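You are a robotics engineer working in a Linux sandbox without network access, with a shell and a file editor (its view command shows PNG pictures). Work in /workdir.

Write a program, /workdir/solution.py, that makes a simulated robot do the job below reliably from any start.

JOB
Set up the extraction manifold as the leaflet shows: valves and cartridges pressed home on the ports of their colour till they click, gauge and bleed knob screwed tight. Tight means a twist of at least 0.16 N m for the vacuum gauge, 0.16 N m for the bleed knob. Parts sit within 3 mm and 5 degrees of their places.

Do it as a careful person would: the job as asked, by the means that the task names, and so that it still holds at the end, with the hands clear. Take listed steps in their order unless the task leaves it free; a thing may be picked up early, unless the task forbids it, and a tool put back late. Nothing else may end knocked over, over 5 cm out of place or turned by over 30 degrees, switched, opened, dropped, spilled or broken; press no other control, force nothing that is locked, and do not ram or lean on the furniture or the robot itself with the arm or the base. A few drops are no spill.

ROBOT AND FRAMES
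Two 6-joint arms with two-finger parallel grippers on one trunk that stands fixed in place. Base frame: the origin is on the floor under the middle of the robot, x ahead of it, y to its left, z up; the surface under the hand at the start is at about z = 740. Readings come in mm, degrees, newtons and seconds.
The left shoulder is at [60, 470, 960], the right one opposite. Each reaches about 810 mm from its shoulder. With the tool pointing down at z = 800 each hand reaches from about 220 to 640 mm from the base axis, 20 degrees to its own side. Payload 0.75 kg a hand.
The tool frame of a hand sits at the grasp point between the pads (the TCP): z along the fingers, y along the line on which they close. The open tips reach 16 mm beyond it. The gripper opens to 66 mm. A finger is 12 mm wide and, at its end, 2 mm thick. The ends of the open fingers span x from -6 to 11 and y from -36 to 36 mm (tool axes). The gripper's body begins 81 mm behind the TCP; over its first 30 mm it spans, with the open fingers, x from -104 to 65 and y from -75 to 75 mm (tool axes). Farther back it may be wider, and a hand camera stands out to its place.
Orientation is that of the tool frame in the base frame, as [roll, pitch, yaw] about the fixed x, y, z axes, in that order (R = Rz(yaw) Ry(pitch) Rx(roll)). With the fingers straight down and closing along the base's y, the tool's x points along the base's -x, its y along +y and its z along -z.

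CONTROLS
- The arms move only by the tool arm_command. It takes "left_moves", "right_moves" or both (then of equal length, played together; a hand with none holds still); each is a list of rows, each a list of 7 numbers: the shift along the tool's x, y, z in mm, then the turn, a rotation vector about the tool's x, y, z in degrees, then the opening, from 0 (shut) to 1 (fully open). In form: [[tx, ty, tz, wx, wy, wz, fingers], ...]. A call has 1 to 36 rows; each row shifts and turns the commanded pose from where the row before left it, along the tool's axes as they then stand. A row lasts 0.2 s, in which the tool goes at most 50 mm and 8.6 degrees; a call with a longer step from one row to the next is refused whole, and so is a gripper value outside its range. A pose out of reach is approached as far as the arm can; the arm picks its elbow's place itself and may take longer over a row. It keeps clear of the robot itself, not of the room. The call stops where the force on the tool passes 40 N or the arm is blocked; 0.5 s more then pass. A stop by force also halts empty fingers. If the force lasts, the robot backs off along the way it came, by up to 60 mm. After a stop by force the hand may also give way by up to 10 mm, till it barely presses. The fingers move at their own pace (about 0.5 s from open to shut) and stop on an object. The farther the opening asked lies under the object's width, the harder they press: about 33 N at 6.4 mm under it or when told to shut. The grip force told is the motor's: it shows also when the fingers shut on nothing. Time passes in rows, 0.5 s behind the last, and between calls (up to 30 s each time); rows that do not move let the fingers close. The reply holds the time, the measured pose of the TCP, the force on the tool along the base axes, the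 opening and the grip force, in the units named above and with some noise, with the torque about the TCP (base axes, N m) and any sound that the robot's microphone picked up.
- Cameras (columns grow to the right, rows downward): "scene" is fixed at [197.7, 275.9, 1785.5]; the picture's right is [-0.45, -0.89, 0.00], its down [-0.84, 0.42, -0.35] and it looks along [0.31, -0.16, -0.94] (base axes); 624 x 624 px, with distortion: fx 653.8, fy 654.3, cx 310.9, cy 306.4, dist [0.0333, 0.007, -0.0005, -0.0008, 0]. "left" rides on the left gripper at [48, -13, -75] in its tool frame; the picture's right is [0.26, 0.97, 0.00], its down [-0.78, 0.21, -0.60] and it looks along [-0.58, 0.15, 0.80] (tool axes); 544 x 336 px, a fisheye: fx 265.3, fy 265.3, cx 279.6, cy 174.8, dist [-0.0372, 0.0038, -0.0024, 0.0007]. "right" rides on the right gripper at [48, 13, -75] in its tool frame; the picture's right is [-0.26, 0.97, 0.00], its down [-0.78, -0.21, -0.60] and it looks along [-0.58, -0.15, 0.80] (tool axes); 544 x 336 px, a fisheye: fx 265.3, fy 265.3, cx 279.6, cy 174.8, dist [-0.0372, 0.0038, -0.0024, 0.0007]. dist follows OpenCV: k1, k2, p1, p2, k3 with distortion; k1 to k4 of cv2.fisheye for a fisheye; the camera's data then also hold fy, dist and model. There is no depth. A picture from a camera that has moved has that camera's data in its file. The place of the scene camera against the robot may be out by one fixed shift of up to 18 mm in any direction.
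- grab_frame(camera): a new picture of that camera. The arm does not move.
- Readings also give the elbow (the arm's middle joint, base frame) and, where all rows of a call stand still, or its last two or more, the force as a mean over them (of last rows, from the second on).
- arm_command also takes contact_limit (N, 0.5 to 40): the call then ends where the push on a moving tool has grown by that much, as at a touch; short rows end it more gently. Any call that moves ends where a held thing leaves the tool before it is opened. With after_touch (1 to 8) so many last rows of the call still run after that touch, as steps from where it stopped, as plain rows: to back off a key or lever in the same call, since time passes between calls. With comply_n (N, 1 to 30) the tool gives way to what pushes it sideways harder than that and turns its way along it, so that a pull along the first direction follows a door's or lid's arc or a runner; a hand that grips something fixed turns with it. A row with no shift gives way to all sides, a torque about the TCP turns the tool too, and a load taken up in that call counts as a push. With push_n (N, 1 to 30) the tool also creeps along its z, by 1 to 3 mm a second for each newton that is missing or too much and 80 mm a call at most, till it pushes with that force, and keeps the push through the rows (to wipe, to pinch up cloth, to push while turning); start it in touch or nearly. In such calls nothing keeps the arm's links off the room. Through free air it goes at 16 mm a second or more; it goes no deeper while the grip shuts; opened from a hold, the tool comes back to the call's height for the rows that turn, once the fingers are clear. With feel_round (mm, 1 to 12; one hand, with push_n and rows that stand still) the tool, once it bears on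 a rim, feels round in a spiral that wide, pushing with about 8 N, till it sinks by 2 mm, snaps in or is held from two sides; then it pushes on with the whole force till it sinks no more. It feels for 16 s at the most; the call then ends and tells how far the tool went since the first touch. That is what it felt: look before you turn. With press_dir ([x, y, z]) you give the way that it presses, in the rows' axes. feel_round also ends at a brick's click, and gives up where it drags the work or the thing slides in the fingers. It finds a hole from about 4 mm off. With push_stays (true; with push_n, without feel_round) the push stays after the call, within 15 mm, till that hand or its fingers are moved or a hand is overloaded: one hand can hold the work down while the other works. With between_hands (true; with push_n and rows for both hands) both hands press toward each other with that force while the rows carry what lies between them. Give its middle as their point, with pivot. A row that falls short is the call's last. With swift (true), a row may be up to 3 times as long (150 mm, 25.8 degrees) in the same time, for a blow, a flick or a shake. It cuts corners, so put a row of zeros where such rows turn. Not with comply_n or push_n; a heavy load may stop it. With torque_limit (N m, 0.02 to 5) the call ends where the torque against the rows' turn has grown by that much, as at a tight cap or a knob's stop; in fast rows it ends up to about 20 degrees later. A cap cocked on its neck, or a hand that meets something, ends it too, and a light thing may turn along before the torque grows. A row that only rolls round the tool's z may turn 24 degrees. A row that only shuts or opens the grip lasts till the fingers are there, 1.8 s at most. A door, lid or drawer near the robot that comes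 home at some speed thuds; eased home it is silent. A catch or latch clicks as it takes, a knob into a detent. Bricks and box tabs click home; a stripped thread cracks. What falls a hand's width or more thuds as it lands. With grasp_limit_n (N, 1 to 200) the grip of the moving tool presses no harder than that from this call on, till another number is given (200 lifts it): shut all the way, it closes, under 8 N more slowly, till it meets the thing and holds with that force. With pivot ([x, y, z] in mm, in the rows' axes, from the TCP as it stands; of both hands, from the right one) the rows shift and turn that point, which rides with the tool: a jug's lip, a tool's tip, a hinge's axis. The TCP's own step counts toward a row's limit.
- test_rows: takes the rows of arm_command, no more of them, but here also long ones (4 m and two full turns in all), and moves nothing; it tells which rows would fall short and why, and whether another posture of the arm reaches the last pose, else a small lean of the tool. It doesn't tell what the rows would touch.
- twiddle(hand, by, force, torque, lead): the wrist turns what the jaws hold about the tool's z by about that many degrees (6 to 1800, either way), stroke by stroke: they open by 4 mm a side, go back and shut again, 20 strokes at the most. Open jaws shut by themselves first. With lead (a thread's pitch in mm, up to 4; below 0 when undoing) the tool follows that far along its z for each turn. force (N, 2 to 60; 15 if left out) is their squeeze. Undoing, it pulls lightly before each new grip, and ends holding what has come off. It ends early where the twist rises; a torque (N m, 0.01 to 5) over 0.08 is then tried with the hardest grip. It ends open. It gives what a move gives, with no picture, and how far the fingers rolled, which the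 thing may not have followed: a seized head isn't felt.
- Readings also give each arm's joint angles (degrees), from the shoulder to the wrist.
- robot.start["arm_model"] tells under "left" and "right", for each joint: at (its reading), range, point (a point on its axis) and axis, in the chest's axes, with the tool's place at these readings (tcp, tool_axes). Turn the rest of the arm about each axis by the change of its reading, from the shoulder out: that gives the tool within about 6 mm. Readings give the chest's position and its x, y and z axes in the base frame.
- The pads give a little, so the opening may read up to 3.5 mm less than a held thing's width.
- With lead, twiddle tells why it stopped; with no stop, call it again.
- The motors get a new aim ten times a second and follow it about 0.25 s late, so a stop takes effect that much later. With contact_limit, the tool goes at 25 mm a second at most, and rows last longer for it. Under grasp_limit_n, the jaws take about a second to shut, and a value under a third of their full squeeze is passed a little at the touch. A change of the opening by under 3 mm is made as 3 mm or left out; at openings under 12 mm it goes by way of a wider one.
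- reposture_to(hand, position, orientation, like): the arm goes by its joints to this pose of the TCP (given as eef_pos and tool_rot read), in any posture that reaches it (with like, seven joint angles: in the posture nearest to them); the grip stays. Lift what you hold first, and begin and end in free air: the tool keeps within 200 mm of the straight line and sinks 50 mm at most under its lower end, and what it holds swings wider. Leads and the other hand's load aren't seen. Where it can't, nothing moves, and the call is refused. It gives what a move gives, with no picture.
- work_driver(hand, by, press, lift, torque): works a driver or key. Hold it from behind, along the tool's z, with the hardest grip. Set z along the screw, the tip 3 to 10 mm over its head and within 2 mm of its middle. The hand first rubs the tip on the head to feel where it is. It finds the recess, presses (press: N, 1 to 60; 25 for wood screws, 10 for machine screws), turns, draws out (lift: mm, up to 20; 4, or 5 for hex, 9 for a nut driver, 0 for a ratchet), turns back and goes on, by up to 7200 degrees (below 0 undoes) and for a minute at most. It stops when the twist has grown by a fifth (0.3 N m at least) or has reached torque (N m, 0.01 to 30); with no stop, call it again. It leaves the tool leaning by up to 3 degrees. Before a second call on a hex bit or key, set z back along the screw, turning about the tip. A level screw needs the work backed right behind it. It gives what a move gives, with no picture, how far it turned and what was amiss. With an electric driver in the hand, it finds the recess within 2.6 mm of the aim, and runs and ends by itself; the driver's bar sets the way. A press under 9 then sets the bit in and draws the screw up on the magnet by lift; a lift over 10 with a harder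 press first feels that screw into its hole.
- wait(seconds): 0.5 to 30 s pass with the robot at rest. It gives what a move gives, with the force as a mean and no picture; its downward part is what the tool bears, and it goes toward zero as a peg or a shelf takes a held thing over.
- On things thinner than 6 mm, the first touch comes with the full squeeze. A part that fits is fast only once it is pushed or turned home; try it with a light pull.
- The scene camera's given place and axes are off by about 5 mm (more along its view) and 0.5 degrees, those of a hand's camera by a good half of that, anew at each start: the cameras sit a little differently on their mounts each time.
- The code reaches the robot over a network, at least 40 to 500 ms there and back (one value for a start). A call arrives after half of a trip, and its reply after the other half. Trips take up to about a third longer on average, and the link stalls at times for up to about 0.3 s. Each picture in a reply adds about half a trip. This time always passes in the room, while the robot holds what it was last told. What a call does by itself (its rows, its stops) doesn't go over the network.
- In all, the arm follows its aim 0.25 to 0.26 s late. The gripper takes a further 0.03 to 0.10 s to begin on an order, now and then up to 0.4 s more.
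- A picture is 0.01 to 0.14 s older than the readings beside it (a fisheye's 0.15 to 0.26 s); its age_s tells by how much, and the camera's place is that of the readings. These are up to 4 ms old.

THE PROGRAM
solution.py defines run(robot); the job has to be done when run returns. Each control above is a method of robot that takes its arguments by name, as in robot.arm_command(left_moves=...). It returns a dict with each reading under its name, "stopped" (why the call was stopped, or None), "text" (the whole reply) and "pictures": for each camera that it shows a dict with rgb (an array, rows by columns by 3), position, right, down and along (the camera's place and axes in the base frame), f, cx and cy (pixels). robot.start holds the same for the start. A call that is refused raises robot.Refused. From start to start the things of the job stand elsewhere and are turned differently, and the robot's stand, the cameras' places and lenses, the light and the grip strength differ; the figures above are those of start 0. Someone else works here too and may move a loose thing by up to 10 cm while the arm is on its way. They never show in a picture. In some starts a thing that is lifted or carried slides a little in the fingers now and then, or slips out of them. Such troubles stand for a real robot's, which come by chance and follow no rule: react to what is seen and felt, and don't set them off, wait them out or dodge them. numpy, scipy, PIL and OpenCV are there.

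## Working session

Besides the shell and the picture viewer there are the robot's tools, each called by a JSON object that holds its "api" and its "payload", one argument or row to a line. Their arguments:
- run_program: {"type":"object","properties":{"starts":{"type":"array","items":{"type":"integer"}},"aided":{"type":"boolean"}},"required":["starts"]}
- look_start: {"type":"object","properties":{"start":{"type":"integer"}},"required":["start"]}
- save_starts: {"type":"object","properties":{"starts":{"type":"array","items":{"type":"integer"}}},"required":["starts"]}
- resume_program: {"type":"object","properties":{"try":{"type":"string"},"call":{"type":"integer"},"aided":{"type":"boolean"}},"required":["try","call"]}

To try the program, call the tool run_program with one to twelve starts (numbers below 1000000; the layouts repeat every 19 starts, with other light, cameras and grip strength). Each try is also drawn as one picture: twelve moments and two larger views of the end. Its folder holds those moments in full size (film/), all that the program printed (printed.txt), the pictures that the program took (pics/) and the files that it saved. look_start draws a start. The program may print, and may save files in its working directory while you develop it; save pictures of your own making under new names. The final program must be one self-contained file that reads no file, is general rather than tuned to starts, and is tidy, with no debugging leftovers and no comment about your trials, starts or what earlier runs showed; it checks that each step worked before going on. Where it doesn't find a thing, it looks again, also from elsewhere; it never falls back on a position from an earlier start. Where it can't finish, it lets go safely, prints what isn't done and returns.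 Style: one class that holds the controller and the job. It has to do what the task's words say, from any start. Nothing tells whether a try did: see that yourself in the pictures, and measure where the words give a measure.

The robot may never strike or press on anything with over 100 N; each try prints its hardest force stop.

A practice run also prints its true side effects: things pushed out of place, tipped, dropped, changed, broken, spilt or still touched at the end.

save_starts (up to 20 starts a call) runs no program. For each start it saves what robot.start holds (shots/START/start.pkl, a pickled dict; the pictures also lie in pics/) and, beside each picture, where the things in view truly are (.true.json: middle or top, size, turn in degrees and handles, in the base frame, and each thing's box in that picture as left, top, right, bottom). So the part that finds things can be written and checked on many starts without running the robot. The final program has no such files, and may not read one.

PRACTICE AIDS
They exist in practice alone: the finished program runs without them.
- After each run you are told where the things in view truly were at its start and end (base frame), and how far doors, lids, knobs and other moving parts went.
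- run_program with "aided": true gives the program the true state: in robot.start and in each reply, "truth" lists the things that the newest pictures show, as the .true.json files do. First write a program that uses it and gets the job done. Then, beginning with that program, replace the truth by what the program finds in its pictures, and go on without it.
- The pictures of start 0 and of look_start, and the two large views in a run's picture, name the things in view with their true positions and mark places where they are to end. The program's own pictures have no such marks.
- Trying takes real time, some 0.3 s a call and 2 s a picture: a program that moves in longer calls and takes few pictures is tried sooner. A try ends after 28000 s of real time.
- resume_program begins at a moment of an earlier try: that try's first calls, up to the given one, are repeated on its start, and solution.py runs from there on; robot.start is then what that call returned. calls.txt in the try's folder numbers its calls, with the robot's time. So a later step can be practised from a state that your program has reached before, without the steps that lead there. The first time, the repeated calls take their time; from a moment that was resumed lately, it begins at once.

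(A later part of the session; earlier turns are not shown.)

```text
truly, at the start (base frame, mm): vial rack middle [470.0, 310.0, 781.0], turned -63.0 degrees; amber vial middle [595.0, 415.0, 782.0], turned -91.0 degrees; amber vial middle [594.0, 369.0, 782.0], turned -91.0 degrees; amber vial middle [593.0, 323.0, 782.0], turned -91.0 degrees; amber vial middle [592.0, 277.0, 782.0], turned -91.0 degrees; manifold lid middle [706.0, 376.0, 760.0], turned -79.0 degrees; flow valve middle [389.0, -248.0, 764.0], turned -113.0 degrees; flow valve middle [425.0, -163.0, 764.0], turned -113.0 degrees; flow valve middle [372.0, -290.0, 764.0], turned -113.0 degrees; flow valve middle [407.0, -206.0, 764.0], turned -113.0 degrees; extraction cartridge middle [453.0, -225.0, 786.0], turned -113.0 degrees; extraction cartridge middle [418.0, -310.0, 786.0], turned -113.0 degrees; extraction cartridge middle [471.0, -183.0, 786.0], turned -113.0 degrees; extraction cartridge middle [436.0, -267.0, 786.0], turned -113.0 degrees; vacuum gauge middle [546.0, -196.0, 757.0], turned -120.0 degrees; bleed knob middle [619.0, -340.0, 750.0], turned -119.0 degrees
truly, at the end (base frame, mm): vial rack middle [470.0, 310.0, 781.0], turned -63.0 degrees; amber vial middle [595.0, 415.0, 782.0], turned -91.0 degrees; amber vial middle [594.0, 369.0, 782.0], turned -91.0 degrees; amber vial middle [593.0, 323.0, 782.0], turned -91.0 degrees; amber vial middle [592.0, 277.0, 782.0], turned -91.0 degrees; manifold lid middle [706.0, 376.0, 760.0], turned -79.0 degrees; flow valve middle [389.0, -248.0, 764.0], turned -113.0 degrees; flow valve middle [425.0, -163.0, 764.0], turned -113.0 degrees; flow valve middle [372.0, -290.0, 764.0], turned -113.0 degrees; flow valve middle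 [407.0, -206.0, 764.0], turned -113.0 degrees; extraction cartridge middle [453.0, -225.0, 786.0], turned -113.0 degrees; extraction cartridge middle [418.0, -310.0, 786.0], turned -113.0 degrees; extraction cartridge middle [471.0, -183.0, 786.0], turned -113.0 degrees; extraction cartridge middle [436.0, -267.0, 786.0], turned -113.0 degrees; vacuum gauge middle [546.0, -196.0, 757.0], turned -120.0 degrees; bleed knob middle [619.0, -340.0, 750.0], turned -119.0 degrees
 [ 553.9 -198.6  740. ] true [546.0, -196.0, 757.0] yaw -120.0 tilt 0 z [740.0, 773.0] est-true [ 7.9 -2.6 -0.5]
SURVEY knob [ 625.2 -343.5  740. ] true [619.0, -340.0, 750.0] yaw -119.0 tilt 0 z [740.0, 759.0] est-true [ 6.2 -3.5 -0.5]
SPOT 31 right [ 370. -165.  740.]
SPOT 33 right [ 700. -165.  740.]
SPOT 35 right [ 370. -495.  740.]
SPOT 37 right [ 700. -495.  740.]
SPOT 39 right [370. 165. 740.]
SPOT 43 left [370. 165. 740.]
SPOT 45 left [700. 165. 740.]
SPOT 47 left [370. 495. 740.]
SPOT 49 left [700. 495. 740.]
SPOT 51 left [ 370. -165.  740.]
== MARK spots call 51 t=172.9
plan lid {'at': 31.0, 'to': 1.0, 'ease': 4.1, 'score': 6.8}
p(hand), self.held(hand), []
                       ~~~~~~~~~^^^^^^
  File "solution.py", line 1738, in snap
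    v=ManifoldJob.snap(s,camera); s.shots.append(dict(n=s.robot.n,view={k:(cv2.imencode('.jpg',x,[cv2.IMWRITE_JPEG_QUALITY,98,cv2.IMWRITE_JPEG_SAMPLING_FACTOR,cv2.IMWRITE_JPEG_SAMPLING_FACTOR_444])[1] if k=='rgb' else np.packbits(x) if k in('free','lens') else x) for k,x in v.items() if k!='image'},state=zlib.compress(pickle.dumps(s.state())),truth=s.robot.truth,items=[])); return v
                                                                                                                                                                                                                                                                                                                                ~~~~~~~~~~~~^^^^^^^^^^^
AttributeError: Can't get local object 'job.<locals>.forced'

Traceback (most recent call last):
  File "solution.py", line 1787, in run
    def run(robot): guarded(robot,job,STATE)
                    ~~~~~~~^^^^^^^^^^^^^^^^^
  File "solution.py", line 1769, in guarded
    j.mark('end'); j.done(); print('\n'*3000)
    ~~~~~~^^^^^^^
  File "solution.py", line 1736, in mark
    open(f'state_{s.robot.n}.txt','w').write(base64.b64encode(zlib.compress(pickle.dumps({**s.state(),'first_scene':np.float16(s.first_scene)}))).decode()); print(f'== MARK {tag} call {s.robot.n} t={s.now["time"]}')
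                                                                            ~~~~~~~~~~~~^^^^^^^^^^^^^^^^^^^^^^^^^^^^^^^^^^^^^^^^^^^^^^^^^^^^^^^
AttributeError: Can't get local object 'job.<locals>.forced'

start 217: the program crashed; ended at 173 s after 53 calls; force stops 0; side effects: none; picture: runs/045_start217/film.png
truly, at the start (base frame, mm): vial rack middle [491.0, 376.0, 781.0], turned -76.0 degrees; amber vial middle [605.0, 410.0, 782.0], turned -94.0 degrees; amber vial middle [602.0, 365.0, 782.0], turned -94.0 degrees; amber vial middle [599.0, 319.0, 782.0], turned -94.0 degrees; amber vial middle [597.0, 273.0, 782.0], turned -94.0 degrees; manifold lid middle [755.0, 334.0, 760.0], turned -94.0 degrees; flow valve middle [441.0, -301.0, 765.0], turned -66.0 degrees; flow valve middle [403.0, -217.0, 764.0], turned -66.0 degrees; flow valve middle [460.0, -342.0, 765.0], turned -66.0 degrees; flow valve middle [422.0, -259.0, 764.0], turned -66.0 degrees; extraction cartridge middle [467.0, -238.0, 786.0], turned -66.0 degrees; extraction cartridge middle [505.0, -322.0, 787.0], turned -66.0 degrees; extraction cartridge middle [448.0, -196.0, 786.0], turned -66.0 degrees; extraction cartridge middle [486.0, -280.0, 786.0], turned -66.0 degrees; vacuum gauge middle [598.0, -237.0, 757.0], turned -98.0 degrees; bleed knob middle [582.0, -331.0, 750.0], turned -69.0 degrees
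truly, at the end (base frame, mm): vial rack middle [491.0, 376.0, 781.0], turned -76.0 degrees; amber vial middle [605.0, 410.0, 782.0], turned -94.0 degrees; amber vial middle [602.0, 365.0, 782.0], turned -94.0 degrees; amber vial middle [599.0, 319.0, 782.0], turned -94.0 degrees; amber vial middle [597.0, 273.0, 782.0], turned -94.0 degrees; manifold lid middle [755.0, 334.0, 760.0], turned -94.0 degrees; flow valve middle [441.0, -301.0, 765.0], turned -66.0 degrees; flow valve middle [403.0, -217.0, 764.0], turned -66.0 degrees; flow valve middle [460.0, -342.0, 765.0], turned -66.0 degrees; flow valve middle [422.0, -259.0, 764.0], turned -66.0 degrees; extraction cartridge middle [467.0, -238.0, 786.0], turned -66.0 degrees; extraction cartridge middle [505.0, -322.0, 787.0], turned -66.0 degrees; extraction cartridge middle [448.0, -196.0, 786.0], turned -66.0 degrees; extraction cartridge middle [486.0, -280.0, 786.0], turned -66.0 degrees; vacuum gauge middle [598.0, -237.0, 757.0], turned -98.0 degrees; bleed knob middle [582.0, -331.0, 750.0], turned -69.0 degrees
e [ 592.5 -237.3  740. ] true [598.0, -237.0, 757.0] yaw -98.0 tilt 0 z [740.0, 773.0] est-true [-5.5 -0.3 -0.5]
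SURVEY knob [ 576.  -332.8  740. ] true [582.0, -331.0, 750.0] yaw -69.0 tilt 0 z [740.0, 759.0] est-true [-6.  -1.8 -0.5]
SPOT 31 right [ 370. -165.  740.]
SPOT 33 right [ 700. -165.  740.]
SPOT 35 right [ 370. -495.  740.]
SPOT 37 right [ 700. -495.  740.]
SPOT 39 right [370. 165. 740.]
SPOT 43 left [370. 165. 740.]
SPOT 45 left [700. 165. 740.]
SPOT 47 left [370. 495. 740.]
SPOT 49 left [700. 495. 740.]
SPOT 51 left [ 370. -165.  740.]
== MARK spots call 51 t=167.5
plan lid {'at': 31.0, 'to': -1.1, 'ease': 5.6, 'score': 8.3}
p(hand), self.held(hand), []
                       ~~~~~~~~~^^^^^^
  File "solution.py", line 1738, in snap
    v=ManifoldJob.snap(s,camera); s.shots.append(dict(n=s.robot.n,view={k:(cv2.imencode('.jpg',x,[cv2.IMWRITE_JPEG_QUALITY,98,cv2.IMWRITE_JPEG_SAMPLING_FACTOR,cv2.IMWRITE_JPEG_SAMPLING_FACTOR_444])[1] if k=='rgb' else np.packbits(x) if k in('free','lens') else x) for k,x in v.items() if k!='image'},state=zlib.compress(pickle.dumps(s.state())),truth=s.robot.truth,items=[])); return v
                                                                                                                                                                                                                                                                                                                                ~~~~~~~~~~~~^^^^^^^^^^^
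AttributeError: Can't get local object 'job.<locals>.forced'

Traceback (most recent call last):
  File "solution.py", line 1787, in run
    def run(robot): guarded(robot,job,STATE)
                    ~~~~~~~^^^^^^^^^^^^^^^^^
  File "solution.py", line 1769, in guarded
    j.mark('end'); j.done(); print('\n'*3000)
    ~~~~~~^^^^^^^
  File "solution.py", line 1736, in mark
    open(f'state_{s.robot.n}.txt','w').write(base64.b64encode(zlib.compress(pickle.dumps({**s.state(),'first_scene':np.float16(s.first_scene)}))).decode()); print(f'== MARK {tag} call {s.robot.n} t={s.now["time"]}')
                                                                            ~~~~~~~~~~~~^^^^^^^^^^^^^^^^^^^^^^^^^^^^^^^^^^^^^^^^^^^^^^^^^^^^^^^
AttributeError: Can't get local object 'job.<locals>.forced'

start 220: the program crashed; ended at 189 s after 53 calls; force stops 0; side effects: none; picture: runs/045_start220/film.png
truly, at the start (base frame, mm): vial rack middle [367.0, 318.0, 781.0], turned -61.0 degrees; amber vial middle [599.0, 404.0, 782.0], turned -125.0 degrees; amber vial middle [573.0, 367.0, 782.0], turned -125.0 degrees; amber vial middle [546.0, 329.0, 782.0], turned -125.0 degrees; amber vial middle [520.0, 291.0, 782.0], turned -125.0 degrees; manifold lid middle [765.0, 328.0, 760.0], turned -91.0 degrees; flow valve middle [476.0, -311.0, 765.0], turned -87.0 degrees; flow valve middle [471.0, -219.0, 764.0], turned -87.0 degrees; flow valve middle [478.0, -357.0, 765.0], turned -87.0 degrees; flow valve middle [473.0, -265.0, 764.0], turned -87.0 degrees; extraction cartridge middle [523.0, -262.0, 786.0], turned -87.0 degrees; extraction cartridge middle [528.0, -354.0, 787.0], turned -87.0 degrees; extraction cartridge middle [521.0, -216.0,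 786.0], turned -87.0 degrees; extraction cartridge middle [526.0, -308.0, 787.0], turned -87.0 degrees; vacuum gauge middle [631.0, -67.0, 757.0], turned -84.0 degrees; bleed knob middle [676.0, -256.0, 750.0], turned -124.0 degrees
truly, at the end (base frame, mm): vial rack middle [367.0, 318.0, 781.0], turned -61.0 degrees; amber vial middle [599.0, 404.0, 782.0], turned -125.0 degrees; amber vial middle [573.0, 367.0, 782.0], turned -125.0 degrees; amber vial middle [546.0, 329.0, 782.0], turned -125.0 degrees; amber vial middle [520.0, 291.0, 782.0], turned -125.0 degrees; manifold lid middle [765.0, 328.0, 760.0], turned -91.0 degrees; flow valve middle [476.0, -311.0, 765.0], turned -87.0 degrees; flow valve middle [471.0, -219.0, 764.0], turned -87.0 degrees; flow valve middle [478.0, -357.0, 765.0], turned -87.0 degrees; flow valve middle [473.0, -265.0, 764.0], turned -87.0 degrees; extraction cartridge middle [523.0, -262.0, 786.0], turned -87.0 degrees; extraction cartridge middle [528.0, -354.0, 787.0], turned -87.0 degrees; extraction cartridge middle [521.0, -216.0, 786.0], turned -87.0 degrees; extraction cartridge middle [526.0, -308.0, 787.0], turned -87.0 degrees; vacuum gauge middle [631.0, -67.0, 757.0], turned -84.0 degrees; bleed knob middle [676.0, -256.0, 750.0], turned -124.0 degrees
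gauge [623.2 -58.9 740. ] true [631.0, -67.0, 757.0] yaw -84.0 tilt 0 z [740.0, 773.0] est-true [-7.8  8.1 -0.5]
SURVEY knob [ 671.4 -247.   740. ] true [676.0, -256.0, 750.0] yaw -124.0 tilt 0 z [740.0, 759.0] est-true [-4.6  9.  -0.5]
SPOT 31 right [ 370. -165.  740.]
SPOT 33 right [ 700. -165.  740.]
SPOT 35 right [ 370. -495.  740.]
SPOT 37 right [ 700. -495.  740.]
SPOT 39 right [370. 165. 740.]
SPOT 43 left [370. 165. 740.]
SPOT 45 left [700. 165. 740.]
SPOT 47 left [370. 495. 740.]
SPOT 49 left [700. 495. 740.]
SPOT 51 left [ 370. -165.  740.]
== MARK spots call 51 t=183.0
plan lid {'at': 31.0, 'to': 2.0, 'ease': 4.6, 'score': 7.0}
p(hand), self.held(hand), []
                       ~~~~~~~~~^^^^^^
  File "solution.py", line 1738, in snap
    v=ManifoldJob.snap(s,camera); s.shots.append(dict(n=s.robot.n,view={k:(cv2.imencode('.jpg',x,[cv2.IMWRITE_JPEG_QUALITY,98,cv2.IMWRITE_JPEG_SAMPLING_FACTOR,cv2.IMWRITE_JPEG_SAMPLING_FACTOR_444])[1] if k=='rgb' else np.packbits(x) if k in('free','lens') else x) for k,x in v.items() if k!='image'},state=zlib.compress(pickle.dumps(s.state())),truth=s.robot.truth,items=[])); return v
                                                                                                                                                                                                                                                                                                                                ~~~~~~~~~~~~^^^^^^^^^^^
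AttributeError: Can't get local object 'job.<locals>.forced'

Traceback (most recent call last):
  File "solution.py", line 1787, in run
    def run(robot): guarded(robot,job,STATE)
                    ~~~~~~~^^^^^^^^^^^^^^^^^
  File "solution.py", line 1769, in guarded
    j.mark('end'); j.done(); print('\n'*3000)
    ~~~~~~^^^^^^^
  File "solution.py", line 1736, in mark
    open(f'state_{s.robot.n}.txt','w').write(base64.b64encode(zlib.compress(pickle.dumps({**s.state(),'first_scene':np.float16(s.first_scene)}))).decode()); print(f'== MARK {tag} call {s.robot.n} t={s.now["time"]}')
                                                                            ~~~~~~~~~~~~^^^^^^^^^^^^^^^^^^^^^^^^^^^^^^^^^^^^^^^^^^^^^^^^^^^^^^^
AttributeError: Can't get local object 'job.<locals>.forced'

start 223: the program crashed; ended at 181 s after 53 calls; force stops 0; side effects: none; picture: runs/045_start223/film.png
truly, at the start (base frame, mm): vial rack middle [458.0, 348.0, 781.0], turned -96.0 degrees; amber vial middle [555.0, 406.0, 782.0], turned -80.0 degrees; amber vial middle [563.0, 360.0, 782.0], turned -80.0 degrees; amber vial middle [570.0, 315.0, 782.0], turned -80.0 degrees; amber vial middle [578.0, 270.0, 782.0], turned -80.0 degrees; manifold lid middle [755.0, 362.0, 760.0], turned -115.0 degrees; flow valve middle [424.0, -254.0, 764.0], turned -128.0 degrees; flow valve middle [480.0, -181.0, 764.0], turned -128.0 degrees; flow valve middle [396.0, -291.0, 764.0], turned -128.0 degrees; flow valve middle [452.0, -218.0, 764.0], turned -128.0 degrees; extraction cartridge middle [492.0, -248.0, 786.0], turned -128.0 degrees; extraction cartridge middle [436.0, -321.0, 787.0], turned -128.0 degrees; extraction cartridge middle [520.0, -212.0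, 786.0], turned -128.0 degrees; extraction cartridge middle [464.0, -285.0, 787.0], turned -128.0 degrees; vacuum gauge middle [673.0, -213.0, 757.0], turned -101.0 degrees; bleed knob middle [677.0, -277.0, 750.0], turned -113.0 degrees
truly, at the end (base frame, mm): vial rack middle [458.0, 348.0, 781.0], turned -96.0 degrees; amber vial middle [555.0, 406.0, 782.0], turned -80.0 degrees; amber vial middle [563.0, 360.0, 782.0], turned -80.0 degrees; amber vial middle [570.0, 315.0, 782.0], turned -80.0 degrees; amber vial middle [578.0, 270.0, 782.0], turned -80.0 degrees; manifold lid middle [755.0, 362.0, 760.0], turned -115.0 degrees; flow valve middle [424.0, -254.0, 764.0], turned -128.0 degrees; flow valve middle [480.0, -181.0, 764.0], turned -128.0 degrees; flow valve middle [396.0, -291.0, 764.0], turned -128.0 degrees; flow valve middle [452.0, -218.0, 764.0], turned -128.0 degrees; extraction cartridge middle [492.0, -248.0, 786.0], turned -128.0 degrees; extraction cartridge middle [436.0, -321.0, 787.0], turned -128.0 degrees; extraction cartridge middle [520.0, -212.0, 786.0], turned -128.0 degrees; extraction cartridge middle [464.0, -285.0, 787.0], turned -128.0 degrees; vacuum gauge middle [673.0, -213.0, 757.0], turned -101.0 degrees; bleed knob middle [677.0, -277.0, 750.0], turned -113.0 degrees
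 [ 681.4 -216.7  740. ] true [673.0, -213.0, 757.0] yaw -101.0 tilt 0 z [740.0, 773.0] est-true [ 8.4 -3.7 -0.5]
SURVEY knob [ 684.1 -280.6  740. ] true [677.0, -277.0, 750.0] yaw -113.0 tilt 0 z [740.0, 759.0] est-true [ 7.1 -3.6 -0.5]
SPOT 31 right [ 370. -165.  740.]
SPOT 33 right [ 700. -165.  740.]
SPOT 35 right [ 370. -495.  740.]
SPOT 37 right [ 700. -495.  740.]
SPOT 39 right [370. 165. 740.]
SPOT 43 left [370. 165. 740.]
SPOT 45 left [700. 165. 740.]
SPOT 47 left [370. 495. 740.]
SPOT 49 left [700. 495. 740.]
SPOT 51 left [ 370. -165.  740.]
== MARK spots call 51 t=174.6
plan lid {'at': 31.0, 'to': 1.2, 'ease': 6.1, 'score': 8.5}
p(hand), self.held(hand), []
                       ~~~~~~~~~^^^^^^
  File "solution.py", line 1738, in snap
    v=ManifoldJob.snap(s,camera); s.shots.append(dict(n=s.robot.n,view={k:(cv2.imencode('.jpg',x,[cv2.IMWRITE_JPEG_QUALITY,98,cv2.IMWRITE_JPEG_SAMPLING_FACTOR,cv2.IMWRITE_JPEG_SAMPLING_FACTOR_444])[1] if k=='rgb' else np.packbits(x) if k in('free','lens') else x) for k,x in v.items() if k!='image'},state=zlib.compress(pickle.dumps(s.state())),truth=s.robot.truth,items=[])); return v
                                                                                                                                                                                                                                                                                                                                ~~~~~~~~~~~~^^^^^^^^^^^
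AttributeError: Can't get local object 'job.<locals>.forced'

Traceback (most recent call last):
  File "solution.py", line 1787, in run
    def run(robot): guarded(robot,job,STATE)
                    ~~~~~~~^^^^^^^^^^^^^^^^^
  File "solution.py", line 1769, in guarded
    j.mark('end'); j.done(); print('\n'*3000)
    ~~~~~~^^^^^^^
  File "solution.py", line 1736, in mark
    open(f'state_{s.robot.n}.txt','w').write(base64.b64encode(zlib.compress(pickle.dumps({**s.state(),'first_scene':np.float16(s.first_scene)}))).decode()); print(f'== MARK {tag} call {s.robot.n} t={s.now["time"]}')
                                                                            ~~~~~~~~~~~~^^^^^^^^^^^^^^^^^^^^^^^^^^^^^^^^^^^^^^^^^^^^^^^^^^^^^^^
AttributeError: Can't get local object 'job.<locals>.forced'

start 224: the program crashed; ended at 185 s after 53 calls; force stops 0; side effects: none; picture: runs/045_start224/film.png
truly, at the start (base frame, mm): vial rack middle [408.0, 285.0, 781.0], turned -93.0 degrees; amber vial middle [608.0, 411.0, 782.0], turned -92.0 degrees; amber vial middle [606.0, 365.0, 782.0], turned -92.0 degrees; amber vial middle [605.0, 319.0, 782.0], turned -92.0 degrees; amber vial middle [603.0, 273.0, 782.0], turned -92.0 degrees; manifold lid middle [742.0, 355.0, 760.0], turned -69.0 degrees; flow valve middle [354.0, -172.0, 764.0], turned -109.0 degrees; flow valve middle [384.0, -84.0, 764.0], turned -109.0 degrees; flow valve middle [340.0, -215.0, 764.0], turned -109.0 degrees; flow valve middle [369.0, -128.0, 764.0], turned -109.0 degrees; extraction cartridge middle [416.0, -144.0, 786.0], turned -109.0 degrees; extraction cartridge middle [387.0, -231.0, 786.0], turned -109.0 degrees; extraction cartridge middle [431.0, -100.0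, 786.0], turned -109.0 degrees; extraction cartridge middle [402.0, -188.0, 786.0], turned -109.0 degrees; vacuum gauge middle [581.0, -171.0, 757.0], turned -121.0 degrees; bleed knob middle [506.0, -266.0, 750.0], turned -74.0 degrees
truly, at the end (base frame, mm): vial rack middle [408.0, 285.0, 781.0], turned -93.0 degrees; amber vial middle [608.0, 411.0, 782.0], turned -92.0 degrees; amber vial middle [606.0, 365.0, 782.0], turned -92.0 degrees; amber vial middle [605.0, 319.0, 782.0], turned -92.0 degrees; amber vial middle [603.0, 273.0, 782.0], turned -92.0 degrees; manifold lid middle [742.0, 355.0, 760.0], turned -69.0 degrees; flow valve middle [354.0, -172.0, 764.0], turned -109.0 degrees; flow valve middle [384.0, -84.0, 764.0], turned -109.0 degrees; flow valve middle [340.0, -215.0, 764.0], turned -109.0 degrees; flow valve middle [369.0, -128.0, 764.0], turned -109.0 degrees; extraction cartridge middle [416.0, -144.0, 786.0], turned -109.0 degrees; extraction cartridge middle [387.0, -231.0, 786.0], turned -109.0 degrees; extraction cartridge middle [431.0, -100.0, 786.0], turned -109.0 degrees; extraction cartridge middle [402.0, -188.0, 786.0], turned -109.0 degrees; vacuum gauge middle [581.0, -171.0, 757.0], turned -121.0 degrees; bleed knob middle [506.0, -266.0, 750.0], turned -74.0 degrees
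 [ 581.3 -172.7  740. ] true [581.0, -171.0, 757.0] yaw -121.0 tilt 0 z [740.0, 773.0] est-true [ 0.3 -1.7 -0.5]
SURVEY knob [ 505.6 -267.8  740. ] true [506.0, -266.0, 750.0] yaw -74.0 tilt 0 z [740.0, 759.0] est-true [-0.4 -1.8 -0.5]
SPOT 31 right [ 370. -165.  740.]
SPOT 33 right [ 700. -165.  740.]
SPOT 35 right [ 370. -495.  740.]
SPOT 37 right [ 700. -495.  740.]
SPOT 39 right [370. 165. 740.]
SPOT 43 left [370. 165. 740.]
SPOT 45 left [700. 165. 740.]
SPOT 47 left [370. 495. 740.]
SPOT 49 left [700. 495. 740.]
SPOT 51 left [ 370. -165.  740.]
== MARK spots call 51 t=178.9
plan lid {'at': 31.0, 'to': -2.1, 'ease': 6.1, 'score': 8.4}
p(hand), self.held(hand), []
                       ~~~~~~~~~^^^^^^
  File "solution.py", line 1738, in snap
    v=ManifoldJob.snap(s,camera); s.shots.append(dict(n=s.robot.n,view={k:(cv2.imencode('.jpg',x,[cv2.IMWRITE_JPEG_QUALITY,98,cv2.IMWRITE_JPEG_SAMPLING_FACTOR,cv2.IMWRITE_JPEG_SAMPLING_FACTOR_444])[1] if k=='rgb' else np.packbits(x) if k in('free','lens') else x) for k,x in v.items() if k!='image'},state=zlib.compress(pickle.dumps(s.state())),truth=s.robot.truth,items=[])); return v
                                                                                                                                                                                                                                                                                                                                ~~~~~~~~~~~~^^^^^^^^^^^
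AttributeError: Can't get local object 'job.<locals>.forced'

Traceback (most recent call last):
  File "solution.py", line 1787, in run
    def run(robot): guarded(robot,job,STATE)
                    ~~~~~~~^^^^^^^^^^^^^^^^^
  File "solution.py", line 1769, in guarded
    j.mark('end'); j.done(); print('\n'*3000)
    ~~~~~~^^^^^^^
  File "solution.py", line 1736, in mark
    open(f'state_{s.robot.n}.txt','w').write(base64.b64encode(zlib.compress(pickle.dumps({**s.state(),'first_scene':np.float16(s.first_scene)}))).decode()); print(f'== MARK {tag} call {s.robot.n} t={s.now["time"]}')
                                                                            ~~~~~~~~~~~~^^^^^^^^^^^^^^^^^^^^^^^^^^^^^^^^^^^^^^^^^^^^^^^^^^^^^^^
AttributeError: Can't get local object 'job.<locals>.forced'

start 226: the program crashed; ended at 178 s after 53 calls; force stops 0; side effects: none; picture: runs/045_start226/film.png
truly, at the start (base frame, mm): vial rack middle [454.0, 356.0, 781.0], turned -113.0 degrees; amber vial middle [602.0, 379.0, 782.0], turned -97.0 degrees; amber vial middle [597.0, 333.0, 782.0], turned -97.0 degrees; amber vial middle [592.0, 288.0, 782.0], turned -97.0 degrees; amber vial middle [586.0, 242.0, 782.0], turned -97.0 degrees; manifold lid middle [743.0, 361.0, 760.0], turned -78.0 degrees; flow valve middle [370.0, -237.0, 764.0], turned -103.0 degrees; flow valve middle [391.0, -148.0, 764.0], turned -103.0 degrees; flow valve middle [360.0, -282.0, 764.0], turned -103.0 degrees; flow valve middle [380.0, -192.0, 764.0], turned -103.0 degrees; extraction cartridge middle [429.0, -204.0, 786.0], turned -103.0 degrees; extraction cartridge middle [408.0, -293.0, 786.0], turned -103.0 degrees; extraction cartridge middle [439.0, -159.0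, 786.0], turned -103.0 degrees; extraction cartridge middle [419.0, -248.0, 786.0], turned -103.0 degrees; vacuum gauge middle [574.0, -220.0, 757.0], turned -67.0 degrees; bleed knob middle [719.0, -284.0, 750.0], turned -118.0 degrees
truly, at the end (base frame, mm): vial rack middle [454.0, 356.0, 781.0], turned -113.0 degrees; amber vial middle [602.0, 379.0, 782.0], turned -97.0 degrees; amber vial middle [597.0, 333.0, 782.0], turned -97.0 degrees; amber vial middle [592.0, 288.0, 782.0], turned -97.0 degrees; amber vial middle [586.0, 242.0, 782.0], turned -97.0 degrees; manifold lid middle [743.0, 361.0, 760.0], turned -78.0 degrees; flow valve middle [370.0, -237.0, 764.0], turned -103.0 degrees; flow valve middle [391.0, -148.0, 764.0], turned -103.0 degrees; flow valve middle [360.0, -282.0, 764.0], turned -103.0 degrees; flow valve middle [380.0, -192.0, 764.0], turned -103.0 degrees; extraction cartridge middle [429.0, -204.0, 786.0], turned -103.0 degrees; extraction cartridge middle [408.0, -293.0, 786.0], turned -103.0 degrees; extraction cartridge middle [439.0, -159.0, 786.0], turned -103.0 degrees; extraction cartridge middle [419.0, -248.0, 786.0], turned -103.0 degrees; vacuum gauge middle [574.0, -220.0, 757.0], turned -67.0 degrees; bleed knob middle [719.0, -284.0, 750.0], turned -118.0 degrees
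 [ 582.  -225.6  740. ] true [574.0, -220.0, 757.0] yaw -67.0 tilt 0 z [740.0, 773.0] est-true [ 8.  -5.6 -0.5]
SURVEY knob [ 726.7 -291.2  740. ] true [719.0, -284.0, 750.0] yaw -118.0 tilt 0 z [740.0, 759.0] est-true [ 7.7 -7.2 -0.5]
SPOT 31 right [ 370. -165.  740.]
SPOT 33 right [ 700. -165.  740.]
SPOT 35 right [ 370. -495.  740.]
SPOT 37 right [ 700. -495.  740.]
SPOT 39 right [370. 165. 740.]
SPOT 43 left [370. 165. 740.]
SPOT 45 left [700. 165. 740.]
SPOT 47 left [370. 495. 740.]
SPOT 49 left [700. 495. 740.]
SPOT 51 left [ 370. -165.  740.]
== MARK spots call 51 t=172.8
plan lid {'at': 31.0, 'to': -0.8, 'ease': 6.1, 'score': 8.8}
p(hand), self.held(hand), []
                       ~~~~~~~~~^^^^^^
  File "solution.py", line 1738, in snap
    v=ManifoldJob.snap(s,camera); s.shots.append(dict(n=s.robot.n,view={k:(cv2.imencode('.jpg',x,[cv2.IMWRITE_JPEG_QUALITY,98,cv2.IMWRITE_JPEG_SAMPLING_FACTOR,cv2.IMWRITE_JPEG_SAMPLING_FACTOR_444])[1] if k=='rgb' else np.packbits(x) if k in('free','lens') else x) for k,x in v.items() if k!='image'},state=zlib.compress(pickle.dumps(s.state())),truth=s.robot.truth,items=[])); return v
                                                                                                                                                                                                                                                                                                                                ~~~~~~~~~~~~^^^^^^^^^^^
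AttributeError: Can't get local object 'job.<locals>.forced'

Traceback (most recent call last):
  File "solution.py", line 1787, in run
    def run(robot): guarded(robot,job,STATE)
                    ~~~~~~~^^^^^^^^^^^^^^^^^
  File "solution.py", line 1769, in guarded
    j.mark('end'); j.done(); print('\n'*3000)
    ~~~~~~^^^^^^^
  File "solution.py", line 1736, in mark
    open(f'state_{s.robot.n}.txt','w').write(base64.b64encode(zlib.compress(pickle.dumps({**s.state(),'first_scene':np.float16(s.first_scene)}))).decode()); print(f'== MARK {tag} call {s.robot.n} t={s.now["time"]}')
                                                                            ~~~~~~~~~~~~^^^^^^^^^^^^^^^^^^^^^^^^^^^^^^^^^^^^^^^^^^^^^^^^^^^^^^^
AttributeError: Can't get local object 'job.<locals>.forced'

start 227: the program crashed; ended at 179 s after 53 calls; force stops 0; side effects: none; picture: runs/045_start227/film.png
truly, at the start (base frame, mm): vial rack middle [371.0, 279.0, 781.0], turned -102.0 degrees; amber vial middle [561.0, 411.0, 782.0], turned -124.0 degrees; amber vial middle [535.0, 373.0, 782.0], turned -124.0 degrees; amber vial middle [510.0, 335.0, 782.0], turned -124.0 degrees; amber vial middle [484.0, 297.0, 782.0], turned -124.0 degrees; manifold lid middle [786.0, 338.0, 760.0], turned -90.0 degrees; flow valve middle [420.0, -269.0, 764.0], turned -78.0 degrees; flow valve middle [401.0, -179.0, 764.0], turned -78.0 degrees; flow valve middle [430.0, -314.0, 764.0], turned -78.0 degrees; flow valve middle [411.0, -224.0, 764.0], turned -78.0 degrees; extraction cartridge middle [460.0, -214.0, 786.0], turned -78.0 degrees; extraction cartridge middle [479.0, -303.0, 786.0], turned -78.0 degrees; extraction cartridge middle [450.0, -169.0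, 786.0], turned -78.0 degrees; extraction cartridge middle [469.0, -259.0, 786.0], turned -78.0 degrees; vacuum gauge middle [554.0, -267.0, 757.0], turned -75.0 degrees; bleed knob middle [627.0, -283.0, 750.0], turned -93.0 degrees
truly, at the end (base frame, mm): vial rack middle [371.0, 279.0, 781.0], turned -102.0 degrees; amber vial middle [561.0, 411.0, 782.0], turned -124.0 degrees; amber vial middle [535.0, 373.0, 782.0], turned -124.0 degrees; amber vial middle [510.0, 335.0, 782.0], turned -124.0 degrees; amber vial middle [484.0, 297.0, 782.0], turned -124.0 degrees; manifold lid middle [786.0, 338.0, 760.0], turned -90.0 degrees; flow valve middle [420.0, -269.0, 764.0], turned -78.0 degrees; flow valve middle [401.0, -179.0, 764.0], turned -78.0 degrees; flow valve middle [430.0, -314.0, 764.0], turned -78.0 degrees; flow valve middle [411.0, -224.0, 764.0], turned -78.0 degrees; extraction cartridge middle [460.0, -214.0, 786.0], turned -78.0 degrees; extraction cartridge middle [479.0, -303.0, 786.0], turned -78.0 degrees; extraction cartridge middle [450.0, -169.0, 786.0], turned -78.0 degrees; extraction cartridge middle [469.0, -259.0, 786.0], turned -78.0 degrees; vacuum gauge middle [554.0, -267.0, 757.0], turned -75.0 degrees; bleed knob middle [627.0, -283.0, 750.0], turned -93.0 degrees
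ge [ 557.1 -275.9  740. ] true [554.0, -267.0, 757.0] yaw -75.0 tilt 0 z [740.0, 773.0] est-true [ 3.1 -8.9 -0.5]
SURVEY knob [ 629.2 -292.6  740. ] true [627.0, -283.0, 750.0] yaw -93.0 tilt 0 z [740.0, 759.0] est-true [ 2.2 -9.6 -0.5]
SPOT 31 right [ 370. -165.  740.]
SPOT 33 right [ 700. -165.  740.]
SPOT 35 right [ 370. -495.  740.]
SPOT 37 right [ 700. -495.  740.]
SPOT 39 right [370. 165. 740.]
SPOT 43 left [370. 165. 740.]
SPOT 45 left [700. 165. 740.]
SPOT 47 left [370. 495. 740.]
SPOT 49 left [700. 495. 740.]
SPOT 51 left [ 370. -165.  740.]
== MARK spots call 51 t=173.1
plan lid {'at': 36.0, 'to': 0.9, 'ease': 4.6, 'score': 5.4}
p(hand), self.held(hand), []
                       ~~~~~~~~~^^^^^^
  File "solution.py", line 1738, in snap
    v=ManifoldJob.snap(s,camera); s.shots.append(dict(n=s.robot.n,view={k:(cv2.imencode('.jpg',x,[cv2.IMWRITE_JPEG_QUALITY,98,cv2.IMWRITE_JPEG_SAMPLING_FACTOR,cv2.IMWRITE_JPEG_SAMPLING_FACTOR_444])[1] if k=='rgb' else np.packbits(x) if k in('free','lens') else x) for k,x in v.items() if k!='image'},state=zlib.compress(pickle.dumps(s.state())),truth=s.robot.truth,items=[])); return v
                                                                                                                                                                                                                                                                                                                                ~~~~~~~~~~~~^^^^^^^^^^^
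AttributeError: Can't get local object 'job.<locals>.forced'

Traceback (most recent call last):
  File "solution.py", line 1787, in run
    def run(robot): guarded(robot,job,STATE)
                    ~~~~~~~^^^^^^^^^^^^^^^^^
  File "solution.py", line 1769, in guarded
    j.mark('end'); j.done(); print('\n'*3000)
    ~~~~~~^^^^^^^
  File "solution.py", line 1736, in mark
    open(f'state_{s.robot.n}.txt','w').write(base64.b64encode(zlib.compress(pickle.dumps({**s.state(),'first_scene':np.float16(s.first_scene)}))).decode()); print(f'== MARK {tag} call {s.robot.n} t={s.now["time"]}')
                                                                            ~~~~~~~~~~~~^^^^^^^^^^^^^^^^^^^^^^^^^^^^^^^^^^^^^^^^^^^^^^^^^^^^^^^
AttributeError: Can't get local object 'job.<locals>.forced'
```

```bash
cd /workdir; cat > t96.py <<'E'
import sys,glob,re
for d in sorted(glob.glob(f'runs/{sys.argv[1]}_start*')):
    T=open(d+'/printed.txt').read().split('\n'); o=[]; last=''
    for l in T:
        if l.startswith('== MARK surv'): break
        if l.startswith('FIND'): last=l.split()
        m=re.match(r'\s*\[(\d+)\] (\w+) +(\w+): (\w+) (\S+)',l)
        if m and m[3] not in('left','right'): o.append((f"{m[3]}:" if m[2]=='scene' else '')+(f"{last[2]}/{int(last[3])/int(last[4]):.2f}" if last else '')+('' if m[4]=='ok' else 'F')+(' >' if m[2]=='scene' else ' |'))
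    print(d[-3:],' '.join(o))
E
python3 t96.py 045; grep -n "gauge\|FIND" runs/045_start208/printed.txt | cut -c1-130 | tail -22
```

```text
190 tank:0.98/0.98 > 0.87/0.45 | rack:1.0/1.00 > 1.0/0.88 | stand:0.78/0.78 > 0.87/0.73 | lid:0.99/0.99 > 0.96/0.90 | tray:0.95/0.95 > 0.93/0.92 | gauge:0.87/0.87 > 0.93/0.93 | knob:1.0/1.00 > 1.0/1.00 |
208 tank:0.83/0.83 > 0.92/0.50 | 1.0/0.93 | stand:0.77/0.77 > 0.83/0.76 | lid:0.96/0.96 > 0.93/0.80 | 0.85/0.77 | 0.71/0.25F | 0.61/0.24F | 0.74/0.15F | 0.6/0.30 | knob:1.0/1.00 > 1.0/1.00 |
211 tank:0.99/0.99 > 0.61/0.44 | rack:1.0/1.00 > 0.99/0.96 | stand:0.78/0.78 > 0.84/0.83 | lid:0.99/0.99 > 0.97/0.91 | tray:0.95/0.95 > 0.93/0.87 | gauge:0.86/0.86 > 0.91/0.91 | knob:1.0/1.00 > 1.0/1.00 |
212 tank:0.99/0.99 > 0.56/0.32 | rack:1.0/1.00 > 0.99/0.94 | stand:0.89/0.89 > 0.85/0.84 | lid:0.98/0.98 > 0.95/0.92 | tray:0.96/0.96 > 0.93/0.90 | gauge:0.89/0.89 > 0.91/0.91 | knob:1.0/1.00 > 1.0/1.00 |
214 tank:0.99/0.99 > 0.64/0.40 | rack:1.0/1.00 > 1.0/0.91 | stand:0.81/0.81 > 0.83/0.83 | lid:0.99/0.99 > 0.96/0.92 | tray:0.91/0.91 > 0.66/0.62 | gauge:0.88/0.88 > 0.9/0.90 | knob:1.0/1.00 > 1.0/1.00 |
216 tank:0.95/0.95 > 0.71/0.42 | rack:1.0/1.00 > 1.0/0.97 | stand:0.88/0.88 > 0.87/0.86 | lid:0.99/0.99 > 0.95/0.92 | tray:0.94/0.94 > 0.92/0.92 | gauge:0.93/0.93 > 0.93/0.93 | knob:1.0/1.00 > 1.0/1.00 |
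217 tank:0.99/0.99 > 0.84/0.39 | rack:1.0/1.00 > 0.99/0.79 | stand:0.78/0.78 > 0.86/0.67 | lid:0.99/0.99 > 0.94/0.83 | tray:0.95/0.95 > 0.93/0.92 | gauge:0.86/0.86 > 0.91/0.91 | knob:0.98/0.98 > 1.0/1.00 |
220 tank:0.98/0.97 > 0.6/0.38 | rack:1.0/1.00 > 1.0/1.00 | stand:0.74/0.74 > 0.83/0.81 | lid:0.99/0.99 > 0.98/0.93 | tray:0.94/0.94 > 0.92/0.86 | gauge:0.77/0.60 > 0.87/0.51 | knob:1.0/1.00 > 1.0/1.00 |
223 tank:1.0/1.00 > 0.57/0.31 | rack:1.0/1.00 > 0.99/0.96 | stand:0.8/0.80 > 0.85/0.85 | lid:0.99/0.99 > 0.98/0.95 | tray:0.95/0.95 > 0.9/0.90 | gauge:0.85/0.85 > 0.85/0.85 | knob:1.0/1.00 > 0.94/0.94 |
224 tank:0.98/0.98 > 0.56/0.26 | rack:1.0/1.00 > 0.99/0.85 | stand:0.79/0.79 > 0.86/0.72 | lid:0.99/0.99 > 0.96/0.85 | tray:0.94/0.94 > 0.92/0.90 | gauge:0.87/0.87 > 0.92/0.92 | knob:1.0/1.00 > 1.0/1.00 |
226 tank:0.98/0.97 > 0.63/0.35 | rack:1.0/1.00 > 1.0/0.94 | stand:0.78/0.78 > 0.82/0.76 | lid:0.97/0.97 > 0.93/0.89 | tray:0.95/0.95 > 0.93/0.92 | gauge:0.83/0.83 > 0.9/0.90 | knob:1.0/1.00 > 1.0/1.00 |
227 tank:0.99/0.99 > 0.91/0.48 | rack:1.0/1.00 > 0.99/0.87 | stand:0.79/0.79 > 0.83/0.74 | lid:1.0/1.00 > 0.93/0.78 | tray:0.93/0.93 > 0.95/0.92 | gauge:0.87/0.87 > 0.96/0.96 | knob:1.0/1.00 > 1.0/1.00 |
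5:FIND tank 0.83 303 366
7:FIND tank 0.92 179 360
9:FIND rack 1.0 186 200
11:FIND stand 0.77 484 626
13:FIND stand 0.83 543 718
15:FIND lid 0.96 272 283
17:FIND lid 0.93 237 298
19:FIND tray 0.85 643 835
21:FIND gauge 0.71 22 89
22:  [34] right gauge: FAIL 0.29/24/s0 [0. 0. 0.] [0. 0. 0.] true [554.0, -267.0, 757.0] yaw -75.0 tilt 0 z [740.0, 773.0] est-tru
23:FIND gauge 0.61 22 91
24:  [42] right gauge: FAIL 0.41/34/s0 [0. 0. 0.] [0. 0. 0.] true [554.0, -267.0, 757.0] yaw -75.0 tilt 0 z [740.0, 773.0] est-tru
25:FIND gauge 0.74 14 91
26:  [44] right gauge: FAIL 0.34/26/s0 [0. 0. 0.] [0. 0. 0.] true [554.0, -267.0, 757.0] yaw -75.0 tilt 0 z [740.0, 773.0] est-tru
27:FIND gauge 0.6 27 90
28:  [50] right gauge: ok 0.64/28/s0 [ 1.6 -0.  -1.4] [-0.   0.1 -0.1] 
29:FIND knob 1.0 49 49
31:FIND knob 1.0 48 48
39:SURVEY gauge [ 798.1 -609.6  740. ] true [554.0, -267.0, 757.0] yaw -75.0 tilt 0 z [740.0, 773.0] est-true [ 244.1 -342.6   -0.
```

```bash
cd /workdir && ls runs/045_start208/pics/*.png | xargs -n1 basename | tr '\n' ' '; python3 - <<'E'
import cv2,glob,numpy as np
F=sorted(glob.glob('runs/045_start208/pics/*right.png'))[3:]
print(F)
ims=[]
for f in F[:12]:
    im=cv2.resize(cv2.imread(f),None,fx=.72,fy=.72,interpolation=cv2.INTER_AREA); cv2.putText(im,f.split('/')[-1][:3],(5,18),0,.6,(0,255,255),2); ims.append(im)
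cv2.imwrite('v/a.png',np.vstack([np.hstack(ims[i:i+3]) for i in range(0,12,3)]))
E
```

```text
000_left.png 000_right.png 000_scene.png 005_left.png 007_left.png 012_right.png 015_right.png 016_scene.png 019_left.png 023_scene.png 026_left.png 029_left.png 032_left.png 036_scene.png 039_right.png 043_scene.png 046_right.png 048_right.png 051_right.png 053_right.png 056_right.png 058_right.png 061_right.png 063_right.png 066_right.png 068_right.png 070_right.png 073_right.png 075_right.png 078_right.png 080_right.png 085_left.png 088_left.png 090_left.png 092_left.png 095_left.png 097_left.png ['runs/045_start208/pics/039_right.png', 'runs/045_start208/pics/046_right.png', 'runs/045_start208/pics/048_right.png', 'runs/045_start208/pics/051_right.png', 'runs/045_start208/pics/053_right.png', 'runs/045_start208/pics/056_right.png', 'runs/045_start208/pics/058_right.png', 'runs/045_start208/pics/061_right.png', 'runs/045_start208/pics/063_right.png', 'runs/045_start208/pics/066_right.png', 'runs/045_start208/pics/068_right.png', 'runs/045_start208/pics/070_right.png', 'runs/045_start208/pics/073_right.png', 'runs/045_start208/pics/075_right.png', 'runs/045_start208/pics/078_right.png', 'runs/045_start208/pics/080_right.png']
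```

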